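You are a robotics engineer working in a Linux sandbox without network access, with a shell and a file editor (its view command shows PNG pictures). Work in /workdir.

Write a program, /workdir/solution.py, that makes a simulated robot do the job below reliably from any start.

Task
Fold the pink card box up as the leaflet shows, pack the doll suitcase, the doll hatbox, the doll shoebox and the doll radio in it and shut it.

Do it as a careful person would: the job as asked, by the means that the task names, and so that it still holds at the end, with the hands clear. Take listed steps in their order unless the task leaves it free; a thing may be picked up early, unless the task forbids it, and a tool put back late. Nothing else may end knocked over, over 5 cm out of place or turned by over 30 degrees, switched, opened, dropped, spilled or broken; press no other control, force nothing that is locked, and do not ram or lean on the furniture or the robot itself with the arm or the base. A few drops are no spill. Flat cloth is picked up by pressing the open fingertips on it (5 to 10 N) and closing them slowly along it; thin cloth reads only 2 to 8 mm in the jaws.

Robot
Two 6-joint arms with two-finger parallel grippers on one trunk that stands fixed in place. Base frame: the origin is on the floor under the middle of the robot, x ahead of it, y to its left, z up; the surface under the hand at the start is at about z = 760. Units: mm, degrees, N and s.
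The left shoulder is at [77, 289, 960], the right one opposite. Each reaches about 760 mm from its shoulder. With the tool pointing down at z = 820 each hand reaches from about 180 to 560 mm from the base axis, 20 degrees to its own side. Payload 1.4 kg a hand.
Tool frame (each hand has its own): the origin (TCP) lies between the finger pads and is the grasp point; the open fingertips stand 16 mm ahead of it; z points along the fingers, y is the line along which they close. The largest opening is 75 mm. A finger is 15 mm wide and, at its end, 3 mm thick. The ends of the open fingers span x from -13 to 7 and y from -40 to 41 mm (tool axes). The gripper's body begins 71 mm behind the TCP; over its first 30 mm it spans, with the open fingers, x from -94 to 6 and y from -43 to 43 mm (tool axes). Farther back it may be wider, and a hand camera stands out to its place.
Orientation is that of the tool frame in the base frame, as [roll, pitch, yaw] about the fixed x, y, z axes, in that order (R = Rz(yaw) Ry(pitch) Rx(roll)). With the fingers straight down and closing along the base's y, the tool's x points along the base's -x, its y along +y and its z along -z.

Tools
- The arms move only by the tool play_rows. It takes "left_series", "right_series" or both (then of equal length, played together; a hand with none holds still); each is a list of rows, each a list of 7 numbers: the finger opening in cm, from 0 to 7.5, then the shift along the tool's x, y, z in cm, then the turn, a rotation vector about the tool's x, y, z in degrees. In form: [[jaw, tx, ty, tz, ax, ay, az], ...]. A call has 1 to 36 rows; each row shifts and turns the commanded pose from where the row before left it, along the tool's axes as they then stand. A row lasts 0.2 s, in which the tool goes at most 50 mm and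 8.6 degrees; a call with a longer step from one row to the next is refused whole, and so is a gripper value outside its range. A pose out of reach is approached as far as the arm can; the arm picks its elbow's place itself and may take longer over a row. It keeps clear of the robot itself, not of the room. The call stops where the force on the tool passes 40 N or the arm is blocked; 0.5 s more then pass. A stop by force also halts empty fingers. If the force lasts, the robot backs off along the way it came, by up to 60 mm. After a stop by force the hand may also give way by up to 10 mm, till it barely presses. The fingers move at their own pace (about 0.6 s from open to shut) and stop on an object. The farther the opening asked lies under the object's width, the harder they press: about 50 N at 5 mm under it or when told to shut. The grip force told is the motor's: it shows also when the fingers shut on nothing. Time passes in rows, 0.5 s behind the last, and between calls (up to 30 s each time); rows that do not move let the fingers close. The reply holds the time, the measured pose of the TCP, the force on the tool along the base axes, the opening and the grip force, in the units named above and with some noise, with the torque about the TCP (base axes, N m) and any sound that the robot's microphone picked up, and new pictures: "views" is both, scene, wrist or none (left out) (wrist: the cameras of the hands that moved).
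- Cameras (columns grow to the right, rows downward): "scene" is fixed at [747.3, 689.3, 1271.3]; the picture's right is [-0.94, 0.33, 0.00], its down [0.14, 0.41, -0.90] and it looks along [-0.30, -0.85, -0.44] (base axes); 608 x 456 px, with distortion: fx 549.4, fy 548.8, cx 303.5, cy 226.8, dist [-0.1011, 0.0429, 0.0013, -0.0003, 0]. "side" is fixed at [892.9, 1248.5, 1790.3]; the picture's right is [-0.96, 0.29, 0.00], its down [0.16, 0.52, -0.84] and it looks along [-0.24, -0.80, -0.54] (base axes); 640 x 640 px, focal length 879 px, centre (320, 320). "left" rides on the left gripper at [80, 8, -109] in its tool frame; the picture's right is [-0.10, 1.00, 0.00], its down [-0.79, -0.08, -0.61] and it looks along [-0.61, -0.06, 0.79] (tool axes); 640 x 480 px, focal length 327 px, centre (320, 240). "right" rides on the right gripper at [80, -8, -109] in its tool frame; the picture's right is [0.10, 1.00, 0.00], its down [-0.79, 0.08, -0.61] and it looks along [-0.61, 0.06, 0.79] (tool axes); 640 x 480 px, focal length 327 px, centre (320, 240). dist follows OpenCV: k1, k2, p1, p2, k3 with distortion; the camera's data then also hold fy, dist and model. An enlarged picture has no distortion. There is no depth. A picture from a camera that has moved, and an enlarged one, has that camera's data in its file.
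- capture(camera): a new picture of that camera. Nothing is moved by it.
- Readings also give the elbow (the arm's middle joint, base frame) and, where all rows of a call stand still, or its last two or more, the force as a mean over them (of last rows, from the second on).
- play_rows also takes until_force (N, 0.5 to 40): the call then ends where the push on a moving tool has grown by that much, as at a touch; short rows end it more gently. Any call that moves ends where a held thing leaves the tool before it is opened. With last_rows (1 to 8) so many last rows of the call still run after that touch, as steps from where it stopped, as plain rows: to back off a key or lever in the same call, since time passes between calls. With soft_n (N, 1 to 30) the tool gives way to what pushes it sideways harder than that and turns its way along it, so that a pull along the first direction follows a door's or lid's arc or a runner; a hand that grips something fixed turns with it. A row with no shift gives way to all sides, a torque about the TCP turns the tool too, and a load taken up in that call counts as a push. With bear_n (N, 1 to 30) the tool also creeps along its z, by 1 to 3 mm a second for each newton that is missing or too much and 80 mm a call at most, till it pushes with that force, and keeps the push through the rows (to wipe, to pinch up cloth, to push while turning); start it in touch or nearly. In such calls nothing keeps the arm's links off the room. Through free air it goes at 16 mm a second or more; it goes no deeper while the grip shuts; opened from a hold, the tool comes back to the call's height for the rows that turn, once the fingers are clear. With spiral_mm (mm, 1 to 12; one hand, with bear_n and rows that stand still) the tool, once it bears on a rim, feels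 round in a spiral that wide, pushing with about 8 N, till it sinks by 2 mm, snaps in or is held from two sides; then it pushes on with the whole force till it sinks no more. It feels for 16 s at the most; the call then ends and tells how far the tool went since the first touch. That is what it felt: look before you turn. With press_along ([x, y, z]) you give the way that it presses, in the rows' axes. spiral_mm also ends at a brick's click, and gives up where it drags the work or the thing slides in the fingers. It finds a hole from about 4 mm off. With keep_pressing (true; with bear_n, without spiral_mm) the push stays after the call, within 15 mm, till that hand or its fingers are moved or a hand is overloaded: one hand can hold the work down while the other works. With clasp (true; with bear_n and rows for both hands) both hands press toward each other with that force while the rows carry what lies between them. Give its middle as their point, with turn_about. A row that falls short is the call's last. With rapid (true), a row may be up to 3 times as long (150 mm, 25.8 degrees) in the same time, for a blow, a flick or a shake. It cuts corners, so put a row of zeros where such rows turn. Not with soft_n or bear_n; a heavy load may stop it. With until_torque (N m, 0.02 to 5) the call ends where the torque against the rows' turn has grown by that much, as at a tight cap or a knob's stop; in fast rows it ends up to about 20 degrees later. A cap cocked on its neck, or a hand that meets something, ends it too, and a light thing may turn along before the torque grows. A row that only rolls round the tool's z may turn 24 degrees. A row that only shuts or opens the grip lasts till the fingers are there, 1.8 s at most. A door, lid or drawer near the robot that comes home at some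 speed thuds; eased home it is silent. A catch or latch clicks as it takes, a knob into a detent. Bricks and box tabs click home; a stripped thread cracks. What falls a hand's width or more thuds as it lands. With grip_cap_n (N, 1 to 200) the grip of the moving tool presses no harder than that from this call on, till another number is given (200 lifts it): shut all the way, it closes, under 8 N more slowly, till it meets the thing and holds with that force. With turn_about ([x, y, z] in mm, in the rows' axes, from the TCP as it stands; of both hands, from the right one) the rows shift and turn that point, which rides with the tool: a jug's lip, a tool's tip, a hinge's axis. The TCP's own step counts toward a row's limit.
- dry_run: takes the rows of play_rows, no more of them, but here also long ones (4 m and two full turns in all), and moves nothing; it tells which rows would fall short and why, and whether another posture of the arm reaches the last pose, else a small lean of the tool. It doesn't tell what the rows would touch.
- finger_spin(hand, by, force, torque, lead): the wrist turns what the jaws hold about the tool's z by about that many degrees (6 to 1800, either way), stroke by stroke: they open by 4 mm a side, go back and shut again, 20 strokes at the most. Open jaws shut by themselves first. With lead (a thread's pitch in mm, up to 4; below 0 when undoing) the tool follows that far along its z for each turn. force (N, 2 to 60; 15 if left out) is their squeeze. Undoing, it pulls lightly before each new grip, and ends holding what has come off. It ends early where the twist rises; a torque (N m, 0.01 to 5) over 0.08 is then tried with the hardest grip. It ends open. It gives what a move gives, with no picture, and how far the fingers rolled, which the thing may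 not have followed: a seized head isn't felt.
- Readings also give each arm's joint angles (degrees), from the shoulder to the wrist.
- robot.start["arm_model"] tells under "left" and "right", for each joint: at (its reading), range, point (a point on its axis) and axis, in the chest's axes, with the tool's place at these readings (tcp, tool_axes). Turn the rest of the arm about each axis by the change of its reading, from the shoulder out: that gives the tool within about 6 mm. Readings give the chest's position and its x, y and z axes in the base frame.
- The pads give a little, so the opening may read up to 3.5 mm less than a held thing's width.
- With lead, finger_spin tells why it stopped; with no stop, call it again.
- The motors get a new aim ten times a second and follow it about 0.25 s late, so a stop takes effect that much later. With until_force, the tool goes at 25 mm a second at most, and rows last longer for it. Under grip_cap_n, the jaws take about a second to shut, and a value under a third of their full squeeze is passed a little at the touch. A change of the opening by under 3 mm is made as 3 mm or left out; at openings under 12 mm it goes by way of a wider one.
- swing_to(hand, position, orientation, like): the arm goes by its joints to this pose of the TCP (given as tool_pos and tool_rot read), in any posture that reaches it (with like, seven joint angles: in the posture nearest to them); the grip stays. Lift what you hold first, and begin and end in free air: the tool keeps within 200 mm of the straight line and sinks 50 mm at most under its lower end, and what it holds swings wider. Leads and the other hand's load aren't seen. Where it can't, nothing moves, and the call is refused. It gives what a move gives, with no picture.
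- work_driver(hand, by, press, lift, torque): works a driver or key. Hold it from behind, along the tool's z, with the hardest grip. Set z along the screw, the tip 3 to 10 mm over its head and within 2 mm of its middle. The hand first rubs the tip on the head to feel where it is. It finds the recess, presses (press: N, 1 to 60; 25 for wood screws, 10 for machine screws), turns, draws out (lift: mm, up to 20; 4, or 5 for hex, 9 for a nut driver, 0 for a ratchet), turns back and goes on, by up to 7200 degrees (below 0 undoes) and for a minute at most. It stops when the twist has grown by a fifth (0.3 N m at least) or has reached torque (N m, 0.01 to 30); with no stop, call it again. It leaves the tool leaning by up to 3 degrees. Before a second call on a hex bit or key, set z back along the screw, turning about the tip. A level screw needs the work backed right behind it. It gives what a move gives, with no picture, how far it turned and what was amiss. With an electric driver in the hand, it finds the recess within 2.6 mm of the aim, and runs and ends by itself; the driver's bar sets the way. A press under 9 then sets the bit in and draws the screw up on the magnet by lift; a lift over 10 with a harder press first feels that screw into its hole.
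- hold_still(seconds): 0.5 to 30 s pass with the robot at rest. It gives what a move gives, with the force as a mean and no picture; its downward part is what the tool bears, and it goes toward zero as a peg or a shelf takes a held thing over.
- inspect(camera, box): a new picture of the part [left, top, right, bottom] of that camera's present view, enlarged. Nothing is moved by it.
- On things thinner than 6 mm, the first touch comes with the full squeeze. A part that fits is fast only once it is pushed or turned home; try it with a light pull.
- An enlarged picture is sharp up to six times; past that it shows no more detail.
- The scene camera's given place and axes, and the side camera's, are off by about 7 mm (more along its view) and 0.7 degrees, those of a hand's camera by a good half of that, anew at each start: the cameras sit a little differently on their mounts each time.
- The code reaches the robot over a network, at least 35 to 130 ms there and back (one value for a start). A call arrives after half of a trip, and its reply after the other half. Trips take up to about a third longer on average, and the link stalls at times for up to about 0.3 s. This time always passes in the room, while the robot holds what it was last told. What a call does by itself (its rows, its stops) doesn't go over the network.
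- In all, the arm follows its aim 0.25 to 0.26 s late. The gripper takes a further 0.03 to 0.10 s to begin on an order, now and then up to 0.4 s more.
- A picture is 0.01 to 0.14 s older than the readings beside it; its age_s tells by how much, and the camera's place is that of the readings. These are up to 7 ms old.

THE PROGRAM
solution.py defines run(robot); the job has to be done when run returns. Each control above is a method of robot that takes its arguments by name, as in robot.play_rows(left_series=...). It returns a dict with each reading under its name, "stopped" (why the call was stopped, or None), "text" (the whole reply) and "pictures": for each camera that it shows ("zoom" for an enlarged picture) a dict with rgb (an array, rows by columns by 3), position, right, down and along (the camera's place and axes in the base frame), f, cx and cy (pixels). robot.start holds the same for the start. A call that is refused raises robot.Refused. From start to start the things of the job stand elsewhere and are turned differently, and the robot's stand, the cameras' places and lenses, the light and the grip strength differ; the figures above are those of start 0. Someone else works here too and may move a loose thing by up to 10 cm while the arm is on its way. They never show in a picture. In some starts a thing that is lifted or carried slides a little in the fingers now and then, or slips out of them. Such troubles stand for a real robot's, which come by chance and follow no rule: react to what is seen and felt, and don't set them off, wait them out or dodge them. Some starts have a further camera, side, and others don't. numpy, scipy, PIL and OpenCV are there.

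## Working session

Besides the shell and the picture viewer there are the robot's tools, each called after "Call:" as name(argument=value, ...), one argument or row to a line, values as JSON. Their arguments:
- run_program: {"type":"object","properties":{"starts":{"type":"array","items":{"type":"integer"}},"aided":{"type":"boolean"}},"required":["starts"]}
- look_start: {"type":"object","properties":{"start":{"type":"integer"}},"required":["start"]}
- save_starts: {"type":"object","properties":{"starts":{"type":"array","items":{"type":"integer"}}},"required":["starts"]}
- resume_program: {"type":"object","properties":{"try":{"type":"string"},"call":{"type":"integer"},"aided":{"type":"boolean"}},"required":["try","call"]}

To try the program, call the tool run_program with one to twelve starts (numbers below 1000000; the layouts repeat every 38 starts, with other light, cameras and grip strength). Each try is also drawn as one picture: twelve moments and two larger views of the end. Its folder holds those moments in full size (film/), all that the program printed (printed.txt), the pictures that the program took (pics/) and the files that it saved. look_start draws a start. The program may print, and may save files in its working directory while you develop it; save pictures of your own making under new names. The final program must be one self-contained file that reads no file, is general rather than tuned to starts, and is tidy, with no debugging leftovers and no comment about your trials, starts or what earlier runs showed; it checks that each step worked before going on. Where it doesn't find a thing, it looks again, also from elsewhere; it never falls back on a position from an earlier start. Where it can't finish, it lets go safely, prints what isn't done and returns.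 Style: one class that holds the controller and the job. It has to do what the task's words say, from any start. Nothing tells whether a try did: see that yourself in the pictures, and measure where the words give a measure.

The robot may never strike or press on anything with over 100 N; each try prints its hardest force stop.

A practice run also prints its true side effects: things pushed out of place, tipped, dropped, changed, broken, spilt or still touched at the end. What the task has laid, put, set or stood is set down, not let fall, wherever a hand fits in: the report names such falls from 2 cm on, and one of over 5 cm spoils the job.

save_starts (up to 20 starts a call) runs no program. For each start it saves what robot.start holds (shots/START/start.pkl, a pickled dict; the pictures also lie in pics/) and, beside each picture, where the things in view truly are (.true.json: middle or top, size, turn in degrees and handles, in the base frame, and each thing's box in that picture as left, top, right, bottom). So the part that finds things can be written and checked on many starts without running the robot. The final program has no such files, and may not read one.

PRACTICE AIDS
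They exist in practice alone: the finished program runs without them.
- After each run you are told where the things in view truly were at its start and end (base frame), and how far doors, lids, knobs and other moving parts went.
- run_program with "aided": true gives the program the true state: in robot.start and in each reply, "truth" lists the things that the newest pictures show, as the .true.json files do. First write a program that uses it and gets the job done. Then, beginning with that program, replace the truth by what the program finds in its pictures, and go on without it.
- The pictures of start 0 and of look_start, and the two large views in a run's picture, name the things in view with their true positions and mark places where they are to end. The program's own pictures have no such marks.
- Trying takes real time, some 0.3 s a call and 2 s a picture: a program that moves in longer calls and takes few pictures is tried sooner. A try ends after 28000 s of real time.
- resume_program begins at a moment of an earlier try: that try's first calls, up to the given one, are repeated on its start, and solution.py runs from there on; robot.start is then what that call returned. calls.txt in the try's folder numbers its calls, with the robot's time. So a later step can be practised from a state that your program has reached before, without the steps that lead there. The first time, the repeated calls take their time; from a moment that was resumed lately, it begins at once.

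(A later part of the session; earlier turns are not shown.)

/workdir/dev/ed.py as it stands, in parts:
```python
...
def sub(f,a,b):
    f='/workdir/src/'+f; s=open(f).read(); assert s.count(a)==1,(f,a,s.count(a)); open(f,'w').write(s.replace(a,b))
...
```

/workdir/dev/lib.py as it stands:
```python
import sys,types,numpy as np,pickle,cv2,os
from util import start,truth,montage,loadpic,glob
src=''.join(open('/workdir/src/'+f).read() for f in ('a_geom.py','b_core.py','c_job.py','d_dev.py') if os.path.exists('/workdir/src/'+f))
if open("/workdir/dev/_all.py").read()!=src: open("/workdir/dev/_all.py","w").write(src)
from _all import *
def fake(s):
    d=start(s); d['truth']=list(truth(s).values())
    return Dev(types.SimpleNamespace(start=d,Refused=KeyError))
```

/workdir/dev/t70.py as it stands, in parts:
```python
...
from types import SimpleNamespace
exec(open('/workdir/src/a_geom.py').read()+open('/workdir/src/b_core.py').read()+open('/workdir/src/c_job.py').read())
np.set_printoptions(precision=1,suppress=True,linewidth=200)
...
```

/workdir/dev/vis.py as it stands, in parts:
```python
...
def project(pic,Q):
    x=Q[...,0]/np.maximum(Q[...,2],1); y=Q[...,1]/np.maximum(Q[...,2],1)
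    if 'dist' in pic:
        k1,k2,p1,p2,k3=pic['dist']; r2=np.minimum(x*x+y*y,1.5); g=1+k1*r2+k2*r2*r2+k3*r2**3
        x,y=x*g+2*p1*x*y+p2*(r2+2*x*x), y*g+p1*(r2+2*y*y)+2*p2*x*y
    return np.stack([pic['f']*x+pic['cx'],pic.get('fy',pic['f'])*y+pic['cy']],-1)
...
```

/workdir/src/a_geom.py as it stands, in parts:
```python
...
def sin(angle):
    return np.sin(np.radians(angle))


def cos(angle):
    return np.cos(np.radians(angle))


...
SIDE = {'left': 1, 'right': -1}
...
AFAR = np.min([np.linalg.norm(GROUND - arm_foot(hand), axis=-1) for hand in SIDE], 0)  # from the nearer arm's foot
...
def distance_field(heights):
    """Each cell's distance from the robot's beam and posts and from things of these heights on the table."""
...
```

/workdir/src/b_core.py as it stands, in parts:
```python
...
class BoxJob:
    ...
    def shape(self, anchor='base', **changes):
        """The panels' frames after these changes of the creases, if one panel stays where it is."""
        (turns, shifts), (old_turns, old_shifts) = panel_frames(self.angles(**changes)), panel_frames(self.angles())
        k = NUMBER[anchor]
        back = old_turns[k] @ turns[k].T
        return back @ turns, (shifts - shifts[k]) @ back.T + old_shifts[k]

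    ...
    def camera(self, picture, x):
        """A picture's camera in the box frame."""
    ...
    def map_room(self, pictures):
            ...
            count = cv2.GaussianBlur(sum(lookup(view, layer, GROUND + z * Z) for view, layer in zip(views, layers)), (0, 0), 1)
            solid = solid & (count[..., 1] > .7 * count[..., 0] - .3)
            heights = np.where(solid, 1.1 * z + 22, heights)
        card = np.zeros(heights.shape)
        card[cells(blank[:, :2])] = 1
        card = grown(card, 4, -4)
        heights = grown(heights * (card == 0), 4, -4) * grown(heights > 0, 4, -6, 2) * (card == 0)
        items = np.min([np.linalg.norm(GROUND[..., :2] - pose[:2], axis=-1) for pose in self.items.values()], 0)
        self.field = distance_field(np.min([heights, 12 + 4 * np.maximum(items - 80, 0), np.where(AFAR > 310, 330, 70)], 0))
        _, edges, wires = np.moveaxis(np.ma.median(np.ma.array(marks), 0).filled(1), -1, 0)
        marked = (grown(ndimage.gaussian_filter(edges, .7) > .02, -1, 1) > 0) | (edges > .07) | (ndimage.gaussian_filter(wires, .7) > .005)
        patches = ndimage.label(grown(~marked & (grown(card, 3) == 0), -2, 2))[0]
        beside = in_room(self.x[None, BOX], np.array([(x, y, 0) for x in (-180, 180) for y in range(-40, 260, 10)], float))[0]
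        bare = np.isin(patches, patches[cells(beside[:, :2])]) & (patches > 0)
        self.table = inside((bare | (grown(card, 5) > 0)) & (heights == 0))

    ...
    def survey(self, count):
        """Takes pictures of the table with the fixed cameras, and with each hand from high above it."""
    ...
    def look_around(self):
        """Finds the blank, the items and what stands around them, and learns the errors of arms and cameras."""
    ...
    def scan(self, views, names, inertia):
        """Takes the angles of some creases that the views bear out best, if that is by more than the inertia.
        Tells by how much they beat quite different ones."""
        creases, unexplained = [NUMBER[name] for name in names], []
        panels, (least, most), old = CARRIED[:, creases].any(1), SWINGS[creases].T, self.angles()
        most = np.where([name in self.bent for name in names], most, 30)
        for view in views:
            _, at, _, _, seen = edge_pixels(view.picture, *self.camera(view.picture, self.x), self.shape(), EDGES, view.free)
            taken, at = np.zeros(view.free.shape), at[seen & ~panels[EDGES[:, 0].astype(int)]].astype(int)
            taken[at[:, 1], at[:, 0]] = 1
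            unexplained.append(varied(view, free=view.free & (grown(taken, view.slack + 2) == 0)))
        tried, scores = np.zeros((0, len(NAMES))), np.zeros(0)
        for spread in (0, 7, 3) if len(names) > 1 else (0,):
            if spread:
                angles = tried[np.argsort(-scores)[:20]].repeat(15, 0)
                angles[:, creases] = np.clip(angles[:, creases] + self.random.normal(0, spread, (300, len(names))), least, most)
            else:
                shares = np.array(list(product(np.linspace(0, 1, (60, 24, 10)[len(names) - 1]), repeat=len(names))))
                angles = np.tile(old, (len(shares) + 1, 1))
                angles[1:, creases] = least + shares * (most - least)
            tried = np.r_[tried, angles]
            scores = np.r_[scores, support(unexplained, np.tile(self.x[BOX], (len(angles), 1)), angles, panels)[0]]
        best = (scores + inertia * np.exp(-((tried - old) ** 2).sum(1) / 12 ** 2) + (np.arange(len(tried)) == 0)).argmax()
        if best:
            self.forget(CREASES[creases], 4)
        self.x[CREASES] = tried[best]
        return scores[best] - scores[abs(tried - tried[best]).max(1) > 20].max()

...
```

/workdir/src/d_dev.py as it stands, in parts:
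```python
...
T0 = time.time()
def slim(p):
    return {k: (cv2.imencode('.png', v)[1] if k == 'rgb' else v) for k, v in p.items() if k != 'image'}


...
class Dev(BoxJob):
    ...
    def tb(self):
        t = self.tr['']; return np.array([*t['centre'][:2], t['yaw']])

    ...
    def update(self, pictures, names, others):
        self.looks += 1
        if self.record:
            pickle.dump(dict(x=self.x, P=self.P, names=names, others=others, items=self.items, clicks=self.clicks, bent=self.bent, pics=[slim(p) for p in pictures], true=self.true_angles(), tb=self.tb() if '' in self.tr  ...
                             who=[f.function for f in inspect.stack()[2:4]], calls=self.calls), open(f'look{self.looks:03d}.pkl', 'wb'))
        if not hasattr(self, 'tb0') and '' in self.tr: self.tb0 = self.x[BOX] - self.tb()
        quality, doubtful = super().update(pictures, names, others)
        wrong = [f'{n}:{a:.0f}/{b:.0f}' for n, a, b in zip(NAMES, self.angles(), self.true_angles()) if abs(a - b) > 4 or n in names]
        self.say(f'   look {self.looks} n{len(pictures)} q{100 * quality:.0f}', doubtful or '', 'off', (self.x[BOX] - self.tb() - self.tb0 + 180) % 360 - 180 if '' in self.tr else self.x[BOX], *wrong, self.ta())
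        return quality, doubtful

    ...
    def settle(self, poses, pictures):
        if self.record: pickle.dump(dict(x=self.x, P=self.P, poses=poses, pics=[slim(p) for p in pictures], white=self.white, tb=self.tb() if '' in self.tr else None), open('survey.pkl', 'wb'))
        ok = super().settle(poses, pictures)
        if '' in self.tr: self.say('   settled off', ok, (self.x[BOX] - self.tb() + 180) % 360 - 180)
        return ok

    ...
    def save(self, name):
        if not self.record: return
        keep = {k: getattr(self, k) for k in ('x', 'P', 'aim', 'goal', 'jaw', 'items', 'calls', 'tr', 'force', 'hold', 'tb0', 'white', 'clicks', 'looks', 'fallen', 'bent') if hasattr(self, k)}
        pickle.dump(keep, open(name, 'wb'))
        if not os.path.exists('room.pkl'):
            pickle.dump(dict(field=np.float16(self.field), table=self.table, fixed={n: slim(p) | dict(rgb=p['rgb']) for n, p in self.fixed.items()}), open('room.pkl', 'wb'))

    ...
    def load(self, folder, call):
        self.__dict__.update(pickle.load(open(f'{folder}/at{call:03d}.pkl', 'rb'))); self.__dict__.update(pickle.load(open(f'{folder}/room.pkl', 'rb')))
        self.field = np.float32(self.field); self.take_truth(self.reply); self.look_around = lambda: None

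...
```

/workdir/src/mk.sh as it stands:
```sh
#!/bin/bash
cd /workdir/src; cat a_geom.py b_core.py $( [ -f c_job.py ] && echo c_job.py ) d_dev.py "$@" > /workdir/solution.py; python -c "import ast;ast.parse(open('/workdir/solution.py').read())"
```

```bash
cd /workdir; ls runs/077_start7 | grep -v "^look\|^at\|^spot" ; ls runs/077_start7/pics | wc -l; cat dev/tv.py; cat dev/lk.py; cat src/e19.py
```

```text
calls.txt
film.png
log.txt
printed.txt
solution.py
0
from lk import *
def tie_of(f):
    for a in sorted(glob.glob(f+'/at*.pkl'),key=lambda a:int(a.split('at')[-1][:-4])):
        d=pickle.load(open(a,'rb'))
        if 'twist tie' in d['tr']: return np.array(d['tr']['twist tie']['centre'])
def first(f):
    a=sorted(glob.glob(f+'/at*.pkl'),key=lambda a:int(a.split('at')[-1][:-4]))[0]; return pickle.load(open(a,'rb'))
def setup(f):
    d=load(f+'/survey.pkl'); c=job(d); e=first(f); c.x=e['x'].copy(); c.P=e['P']; c.items=e['items']; return c,d['pics']
if __name__=='__main__':
  ims=[]
  for f in sys.argv[1:]:
    f=glob.glob(f'/workdir/runs/{f}')[0]; c,pics=setup(f); t=tie_of(f)
    G=np.stack(np.meshgrid(np.arange(-60,60,.75),np.arange(-60,60,.75),[0],indexing='ij'),-1)[:,:,0]+t
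    row=[]
    for p in pics:
        v=c.view(p); m=lookup(v,np.float32(v.free),G)
        if m.mean()>.8: row.append((np.linalg.norm(v.eye-t)/p['f'],np.uint8(lookup(v,np.float32(p['rgb']),G)).copy(),p['name']))
    row=sorted(row,key=lambda r:r[0])[:8]
    for dd,im,n in row: cv2.putText(im,f'{n[:2]} {dd:.1f}',(2,12),0,.4,(255,0,0))
    ims+=[r[1] for r in row]+[np.zeros((160,160,3),np.uint8)]*(8-len(row))
  montage(ims,8,'/workdir/m1.png')
from lib import *
import sys
def folder(run,s): return glob.glob(f'/workdir/runs/{run}*_start{s}')[0]
def load(path):
    d=pickle.load(open(path,'rb'))
    for p in d['pics']:
        p['rgb']=cv2.imdecode(p['rgb'],1); p['image']=np.float32(cv2.GaussianBlur(p['rgb'].astype(np.float32),(0,0),.6)/d['white'][p['name']])
    return d
_c=None
def job(d):
    global _c
    if _c is None: _c=BoxJob(types.SimpleNamespace(start=start(0)))
    c=_c; c.x=d['x'].copy(); c.P=d['P'].copy(); c.random=np.random.default_rng(0); c.items=dict(d.get('items',{})); c.bent=set(d.get('bent',NAMES)); return c
def overlay(c,p,x=None,z=1.3):
    x=c.x if x is None else x
    im=cv2.resize(p['rgb'],None,fx=z,fy=z,interpolation=cv2.INTER_CUBIC); axes,eye=c.camera(p,x); fr=panel_frames(x[CREASES])
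    def px(P):
        s=(P-eye)@axes; return np.int32(((project(p,s)+.5)*z-.5)*8),s[...,2]>20
    for k,n in enumerate(NAMES):
        o=PANELS[n][3]; o=np.concatenate([np.linspace(a,b,int(np.linalg.norm(b-a)/4)+2) for a,b in zip(o,np.roll(o,-1,0))])
        P=np.c_[o,0*o[:,0]+1.5]@fr[0][k].T+fr[1][k]; u,ok=px(P); ok&=~card_between(fr,eye,P,np.full(len(P),k),.98)
        for a in u[ok]: cv2.circle(im,a.tolist(),6,(0,255,0),-1,cv2.LINE_AA,3)
    for h in SIDE:
        pl,t=c.tool(h,p['joints'][h],x)
        for side in (1,-1):
            F=finger_points(side,p['openings'][h])@t.T+pl; u,ok=px(F)
            if ok.all():
                for j in (0,3): cv2.polylines(im,[np.ascontiguousarray(u[:,j])],False,(255,255,0),1,cv2.LINE_AA,3)
    return im
if __name__=='__main__':
    d=load(f'{folder(sys.argv[1],sys.argv[2])}/look{int(sys.argv[3]):03d}.pkl'); c=job(d)
    if len(sys.argv)>4: c.x[CREASES]=d['true']
    print(d['who'],d['names'],'true',d['true'].round(),'sd',np.sqrt(np.diag(c.P))[[0,1,2]].round(2))
    for h in SIDE: print(h,c.x[ARM[h]].round(1))
    montage([cv2.resize(overlay(c,p,z=720/p['rgb'].shape[1]),(720,540)) for p in d['pics']],2,'/workdir/m1.png')


def run(robot):
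    Dev(robot).go()ls: cannot access 'runs/077_start7/pics': No such file or directory
```

```bash
cd /workdir/dev; cat ed.py; cat lib.py | head -30; cd ../src; python - <<'E'
import sys; sys.path.insert(0,'/workdir/dev')
from ed import *
sub('/workdir/src/b_core.py',"scores[abs(tried - tried[best]).max(1) > 20].max()","scores[abs(tried - tried[best]).max(1) > 20].max(initial=-99)")
sub('/workdir/src/b_core.py',"""        self.field = distance_field(np.min([heights, 12 + 4 * np.maximum(items - 80, 0), np.where(AFAR > 310, 330, 70)], 0))
""","""        self.heights = np.min([heights, 12 + 4 * np.maximum(items - 80, 0), np.where(AFAR > 310, 330, 70)], 0)
        self.field = distance_field(self.heights)
""")
sub('/workdir/src/d_dev.py',"""            pickle.dump(dict(field=np.float16(self.field), table=self.table, fixed={n: slim(p) | dict(rgb=p['rgb']) for n, p in self.fixed.items()}), open('room.pkl', 'wb'))""",
"""            pickle.dump(dict(heights=np.float16(self.heights), table=np.float32(self.table), fixed={n: slim(p) | dict(rgb=np.zeros(p['rgb'].shape[:2] + (0,))) for n, p in self.fixed.items()}), open('room.pkl', 'wb'))""")
sub('/workdir/src/d_dev.py',"self.field = np.float32(self.field); self.take_truth","self.field = distance_field(np.float32(self.heights)); self.take_truth")
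sub('/workdir/src/d_dev.py',"""        if self.record: pickle.dump(dict(x=self.x, P=self.P, poses=poses, pics=[slim(p) for p in pictures], white=self.white, tb=self.tb() if '' in self.tr else None), open('survey.pkl', 'wb'))
""","""        if self.record:
            pickle.dump(dict(x=self.x, P=self.P, poses=poses, white=self.white, tb=self.tb() if '' in self.tr else None), open('survey.pkl', 'wb'))
            for k, p in enumerate(pictures): pickle.dump(slim(p), open(f'sv{k:02d}.pkl', 'wb'))
""")
E
cat > e27.py <<'E'


class Exp(Dev):
    n = 0

    def keep(self, p):
        pickle.dump(slim(p), open(f'tile{self.n:03d}.pkl', 'wb')); self.n += 1

    def probe(self):
        self.look_around()
        self.save(f'at{self.calls:03d}.pkl')
        for name, picture in self.fixed.items():
            axes, eye = self.camera(picture, self.x)
            ring = np.array([(380 * cos(a), 60 + 380 * sin(a), 0) for a in range(0, 360, 10)])
            px, size = project(picture, (ring - eye) @ axes), np.array(picture['rgb'].shape[1::-1])
            lo, hi = np.clip(px.min(0), 0, size), np.clip(px.max(0), 0, size)
            w, h = 152, 114
            for x in np.linspace(lo[0], hi[0] - w, int((hi[0] - lo[0]) / (w - 6)) + 1):
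                for y in np.linspace(lo[1], hi[1] - h, int((hi[1] - lo[1]) / (h - 6)) + 1):
                    self.keep(self.shoot(name, [x, y, x + w, y + h]))
        plain = self.shoot

        def shoot(name, box=None):
            p = plain(name, box)
            if name in SIDE:
                self.keep(p)
                for x in (0, 213, 426):
                    for y in (0, 150):
                        self.keep(plain(name, [x, y, x + 213, y + 160]))
            return p
        self.shoot = shoot
        self.survey(3)
        print('tiles', self.n, f"t={self.reply['t']:.0f} real {time.time() - T0:.0f} cpu {time.process_time():.0f}")


def run(robot):
    Exp(robot).probe()
E
./mk.sh e27.py
```

```text
import re
def sub(f,a,b):
    f='/workdir/src/'+f; s=open(f).read(); assert s.count(a)==1,(f,a,s.count(a)); open(f,'w').write(s.replace(a,b))
def body(f,name,new):
    f='/workdir/src/'+f; s=open(f).read(); m=re.search(r'    def '+name+r'\(.*?(?=\n    (?:def |@|# ---)|\Z)',s,re.S); open(f,'w').write(s[:m.start()]+new.strip('\n')+'\n'+s[m.end():])
import sys,types,numpy as np,pickle,cv2,os
from util import start,truth,montage,loadpic,glob
src=''.join(open('/workdir/src/'+f).read() for f in ('a_geom.py','b_core.py','c_job.py','d_dev.py') if os.path.exists('/workdir/src/'+f))
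if open("/workdir/dev/_all.py").read()!=src: open("/workdir/dev/_all.py","w").write(src)
from _all import *
def fake(s):
    d=start(s); d['truth']=list(truth(s).values())
    return Dev(types.SimpleNamespace(start=d,Refused=KeyError))
Traceback (most recent call last):
  File "<stdin>", line 3, in <module>
  File "/workdir/dev/ed.py", line 3, in sub
    f='/workdir/src/'+f; s=open(f).read(); assert s.count(a)==1,(f,a,s.count(a)); open(f,'w').write(s.replace(a,b))
                           ~~~~^^^
FileNotFoundError: [Errno 2] No such file or directory: '/workdir/src//workdir/src/b_core.py'
```

```bash
cd /workdir/src; python - <<'E'
import sys; sys.path.insert(0,'/workdir/dev')
from ed import *
sub('b_core.py',"scores[abs(tried - tried[best]).max(1) > 20].max()","scores[abs(tried - tried[best]).max(1) > 20].max(initial=-99)")
sub('b_core.py',"""        self.field = distance_field(np.min([heights, 12 + 4 * np.maximum(items - 80, 0), np.where(AFAR > 310, 330, 70)], 0))
""","""        self.heights = np.min([heights, 12 + 4 * np.maximum(items - 80, 0), np.where(AFAR > 310, 330, 70)], 0)
        self.field = distance_field(self.heights)
""")
sub('d_dev.py',"""            pickle.dump(dict(field=np.float16(self.field), table=self.table, fixed={n: slim(p) | dict(rgb=p['rgb']) for n, p in self.fixed.items()}), open('room.pkl', 'wb'))""",
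"""            pickle.dump(dict(heights=np.float16(self.heights), table=np.float32(self.table), fixed={n: slim(p) | dict(rgb=np.zeros(p['rgb'].shape[:2] + (0,))) for n, p in self.fixed.items()}), open('room.pkl', 'wb'))""")
sub('d_dev.py',"self.field = np.float32(self.field); self.take_truth","self.field = distance_field(np.float32(self.heights)); self.take_truth")
sub('d_dev.py',"""        if self.record: pickle.dump(dict(x=self.x, P=self.P, poses=poses, pics=[slim(p) for p in pictures], white=self.white, tb=self.tb() if '' in self.tr else None), open('survey.pkl', 'wb'))
""","""        if self.record:
            pickle.dump(dict(x=self.x, P=self.P, poses=poses, white=self.white, tb=self.tb() if '' in self.tr else None), open('survey.pkl', 'wb'))
            for k, p in enumerate(pictures): pickle.dump(slim(p), open(f'sv{k:02d}.pkl', 'wb'))
""")
E
./mk.sh e27.py
```

```text
(no output)
```

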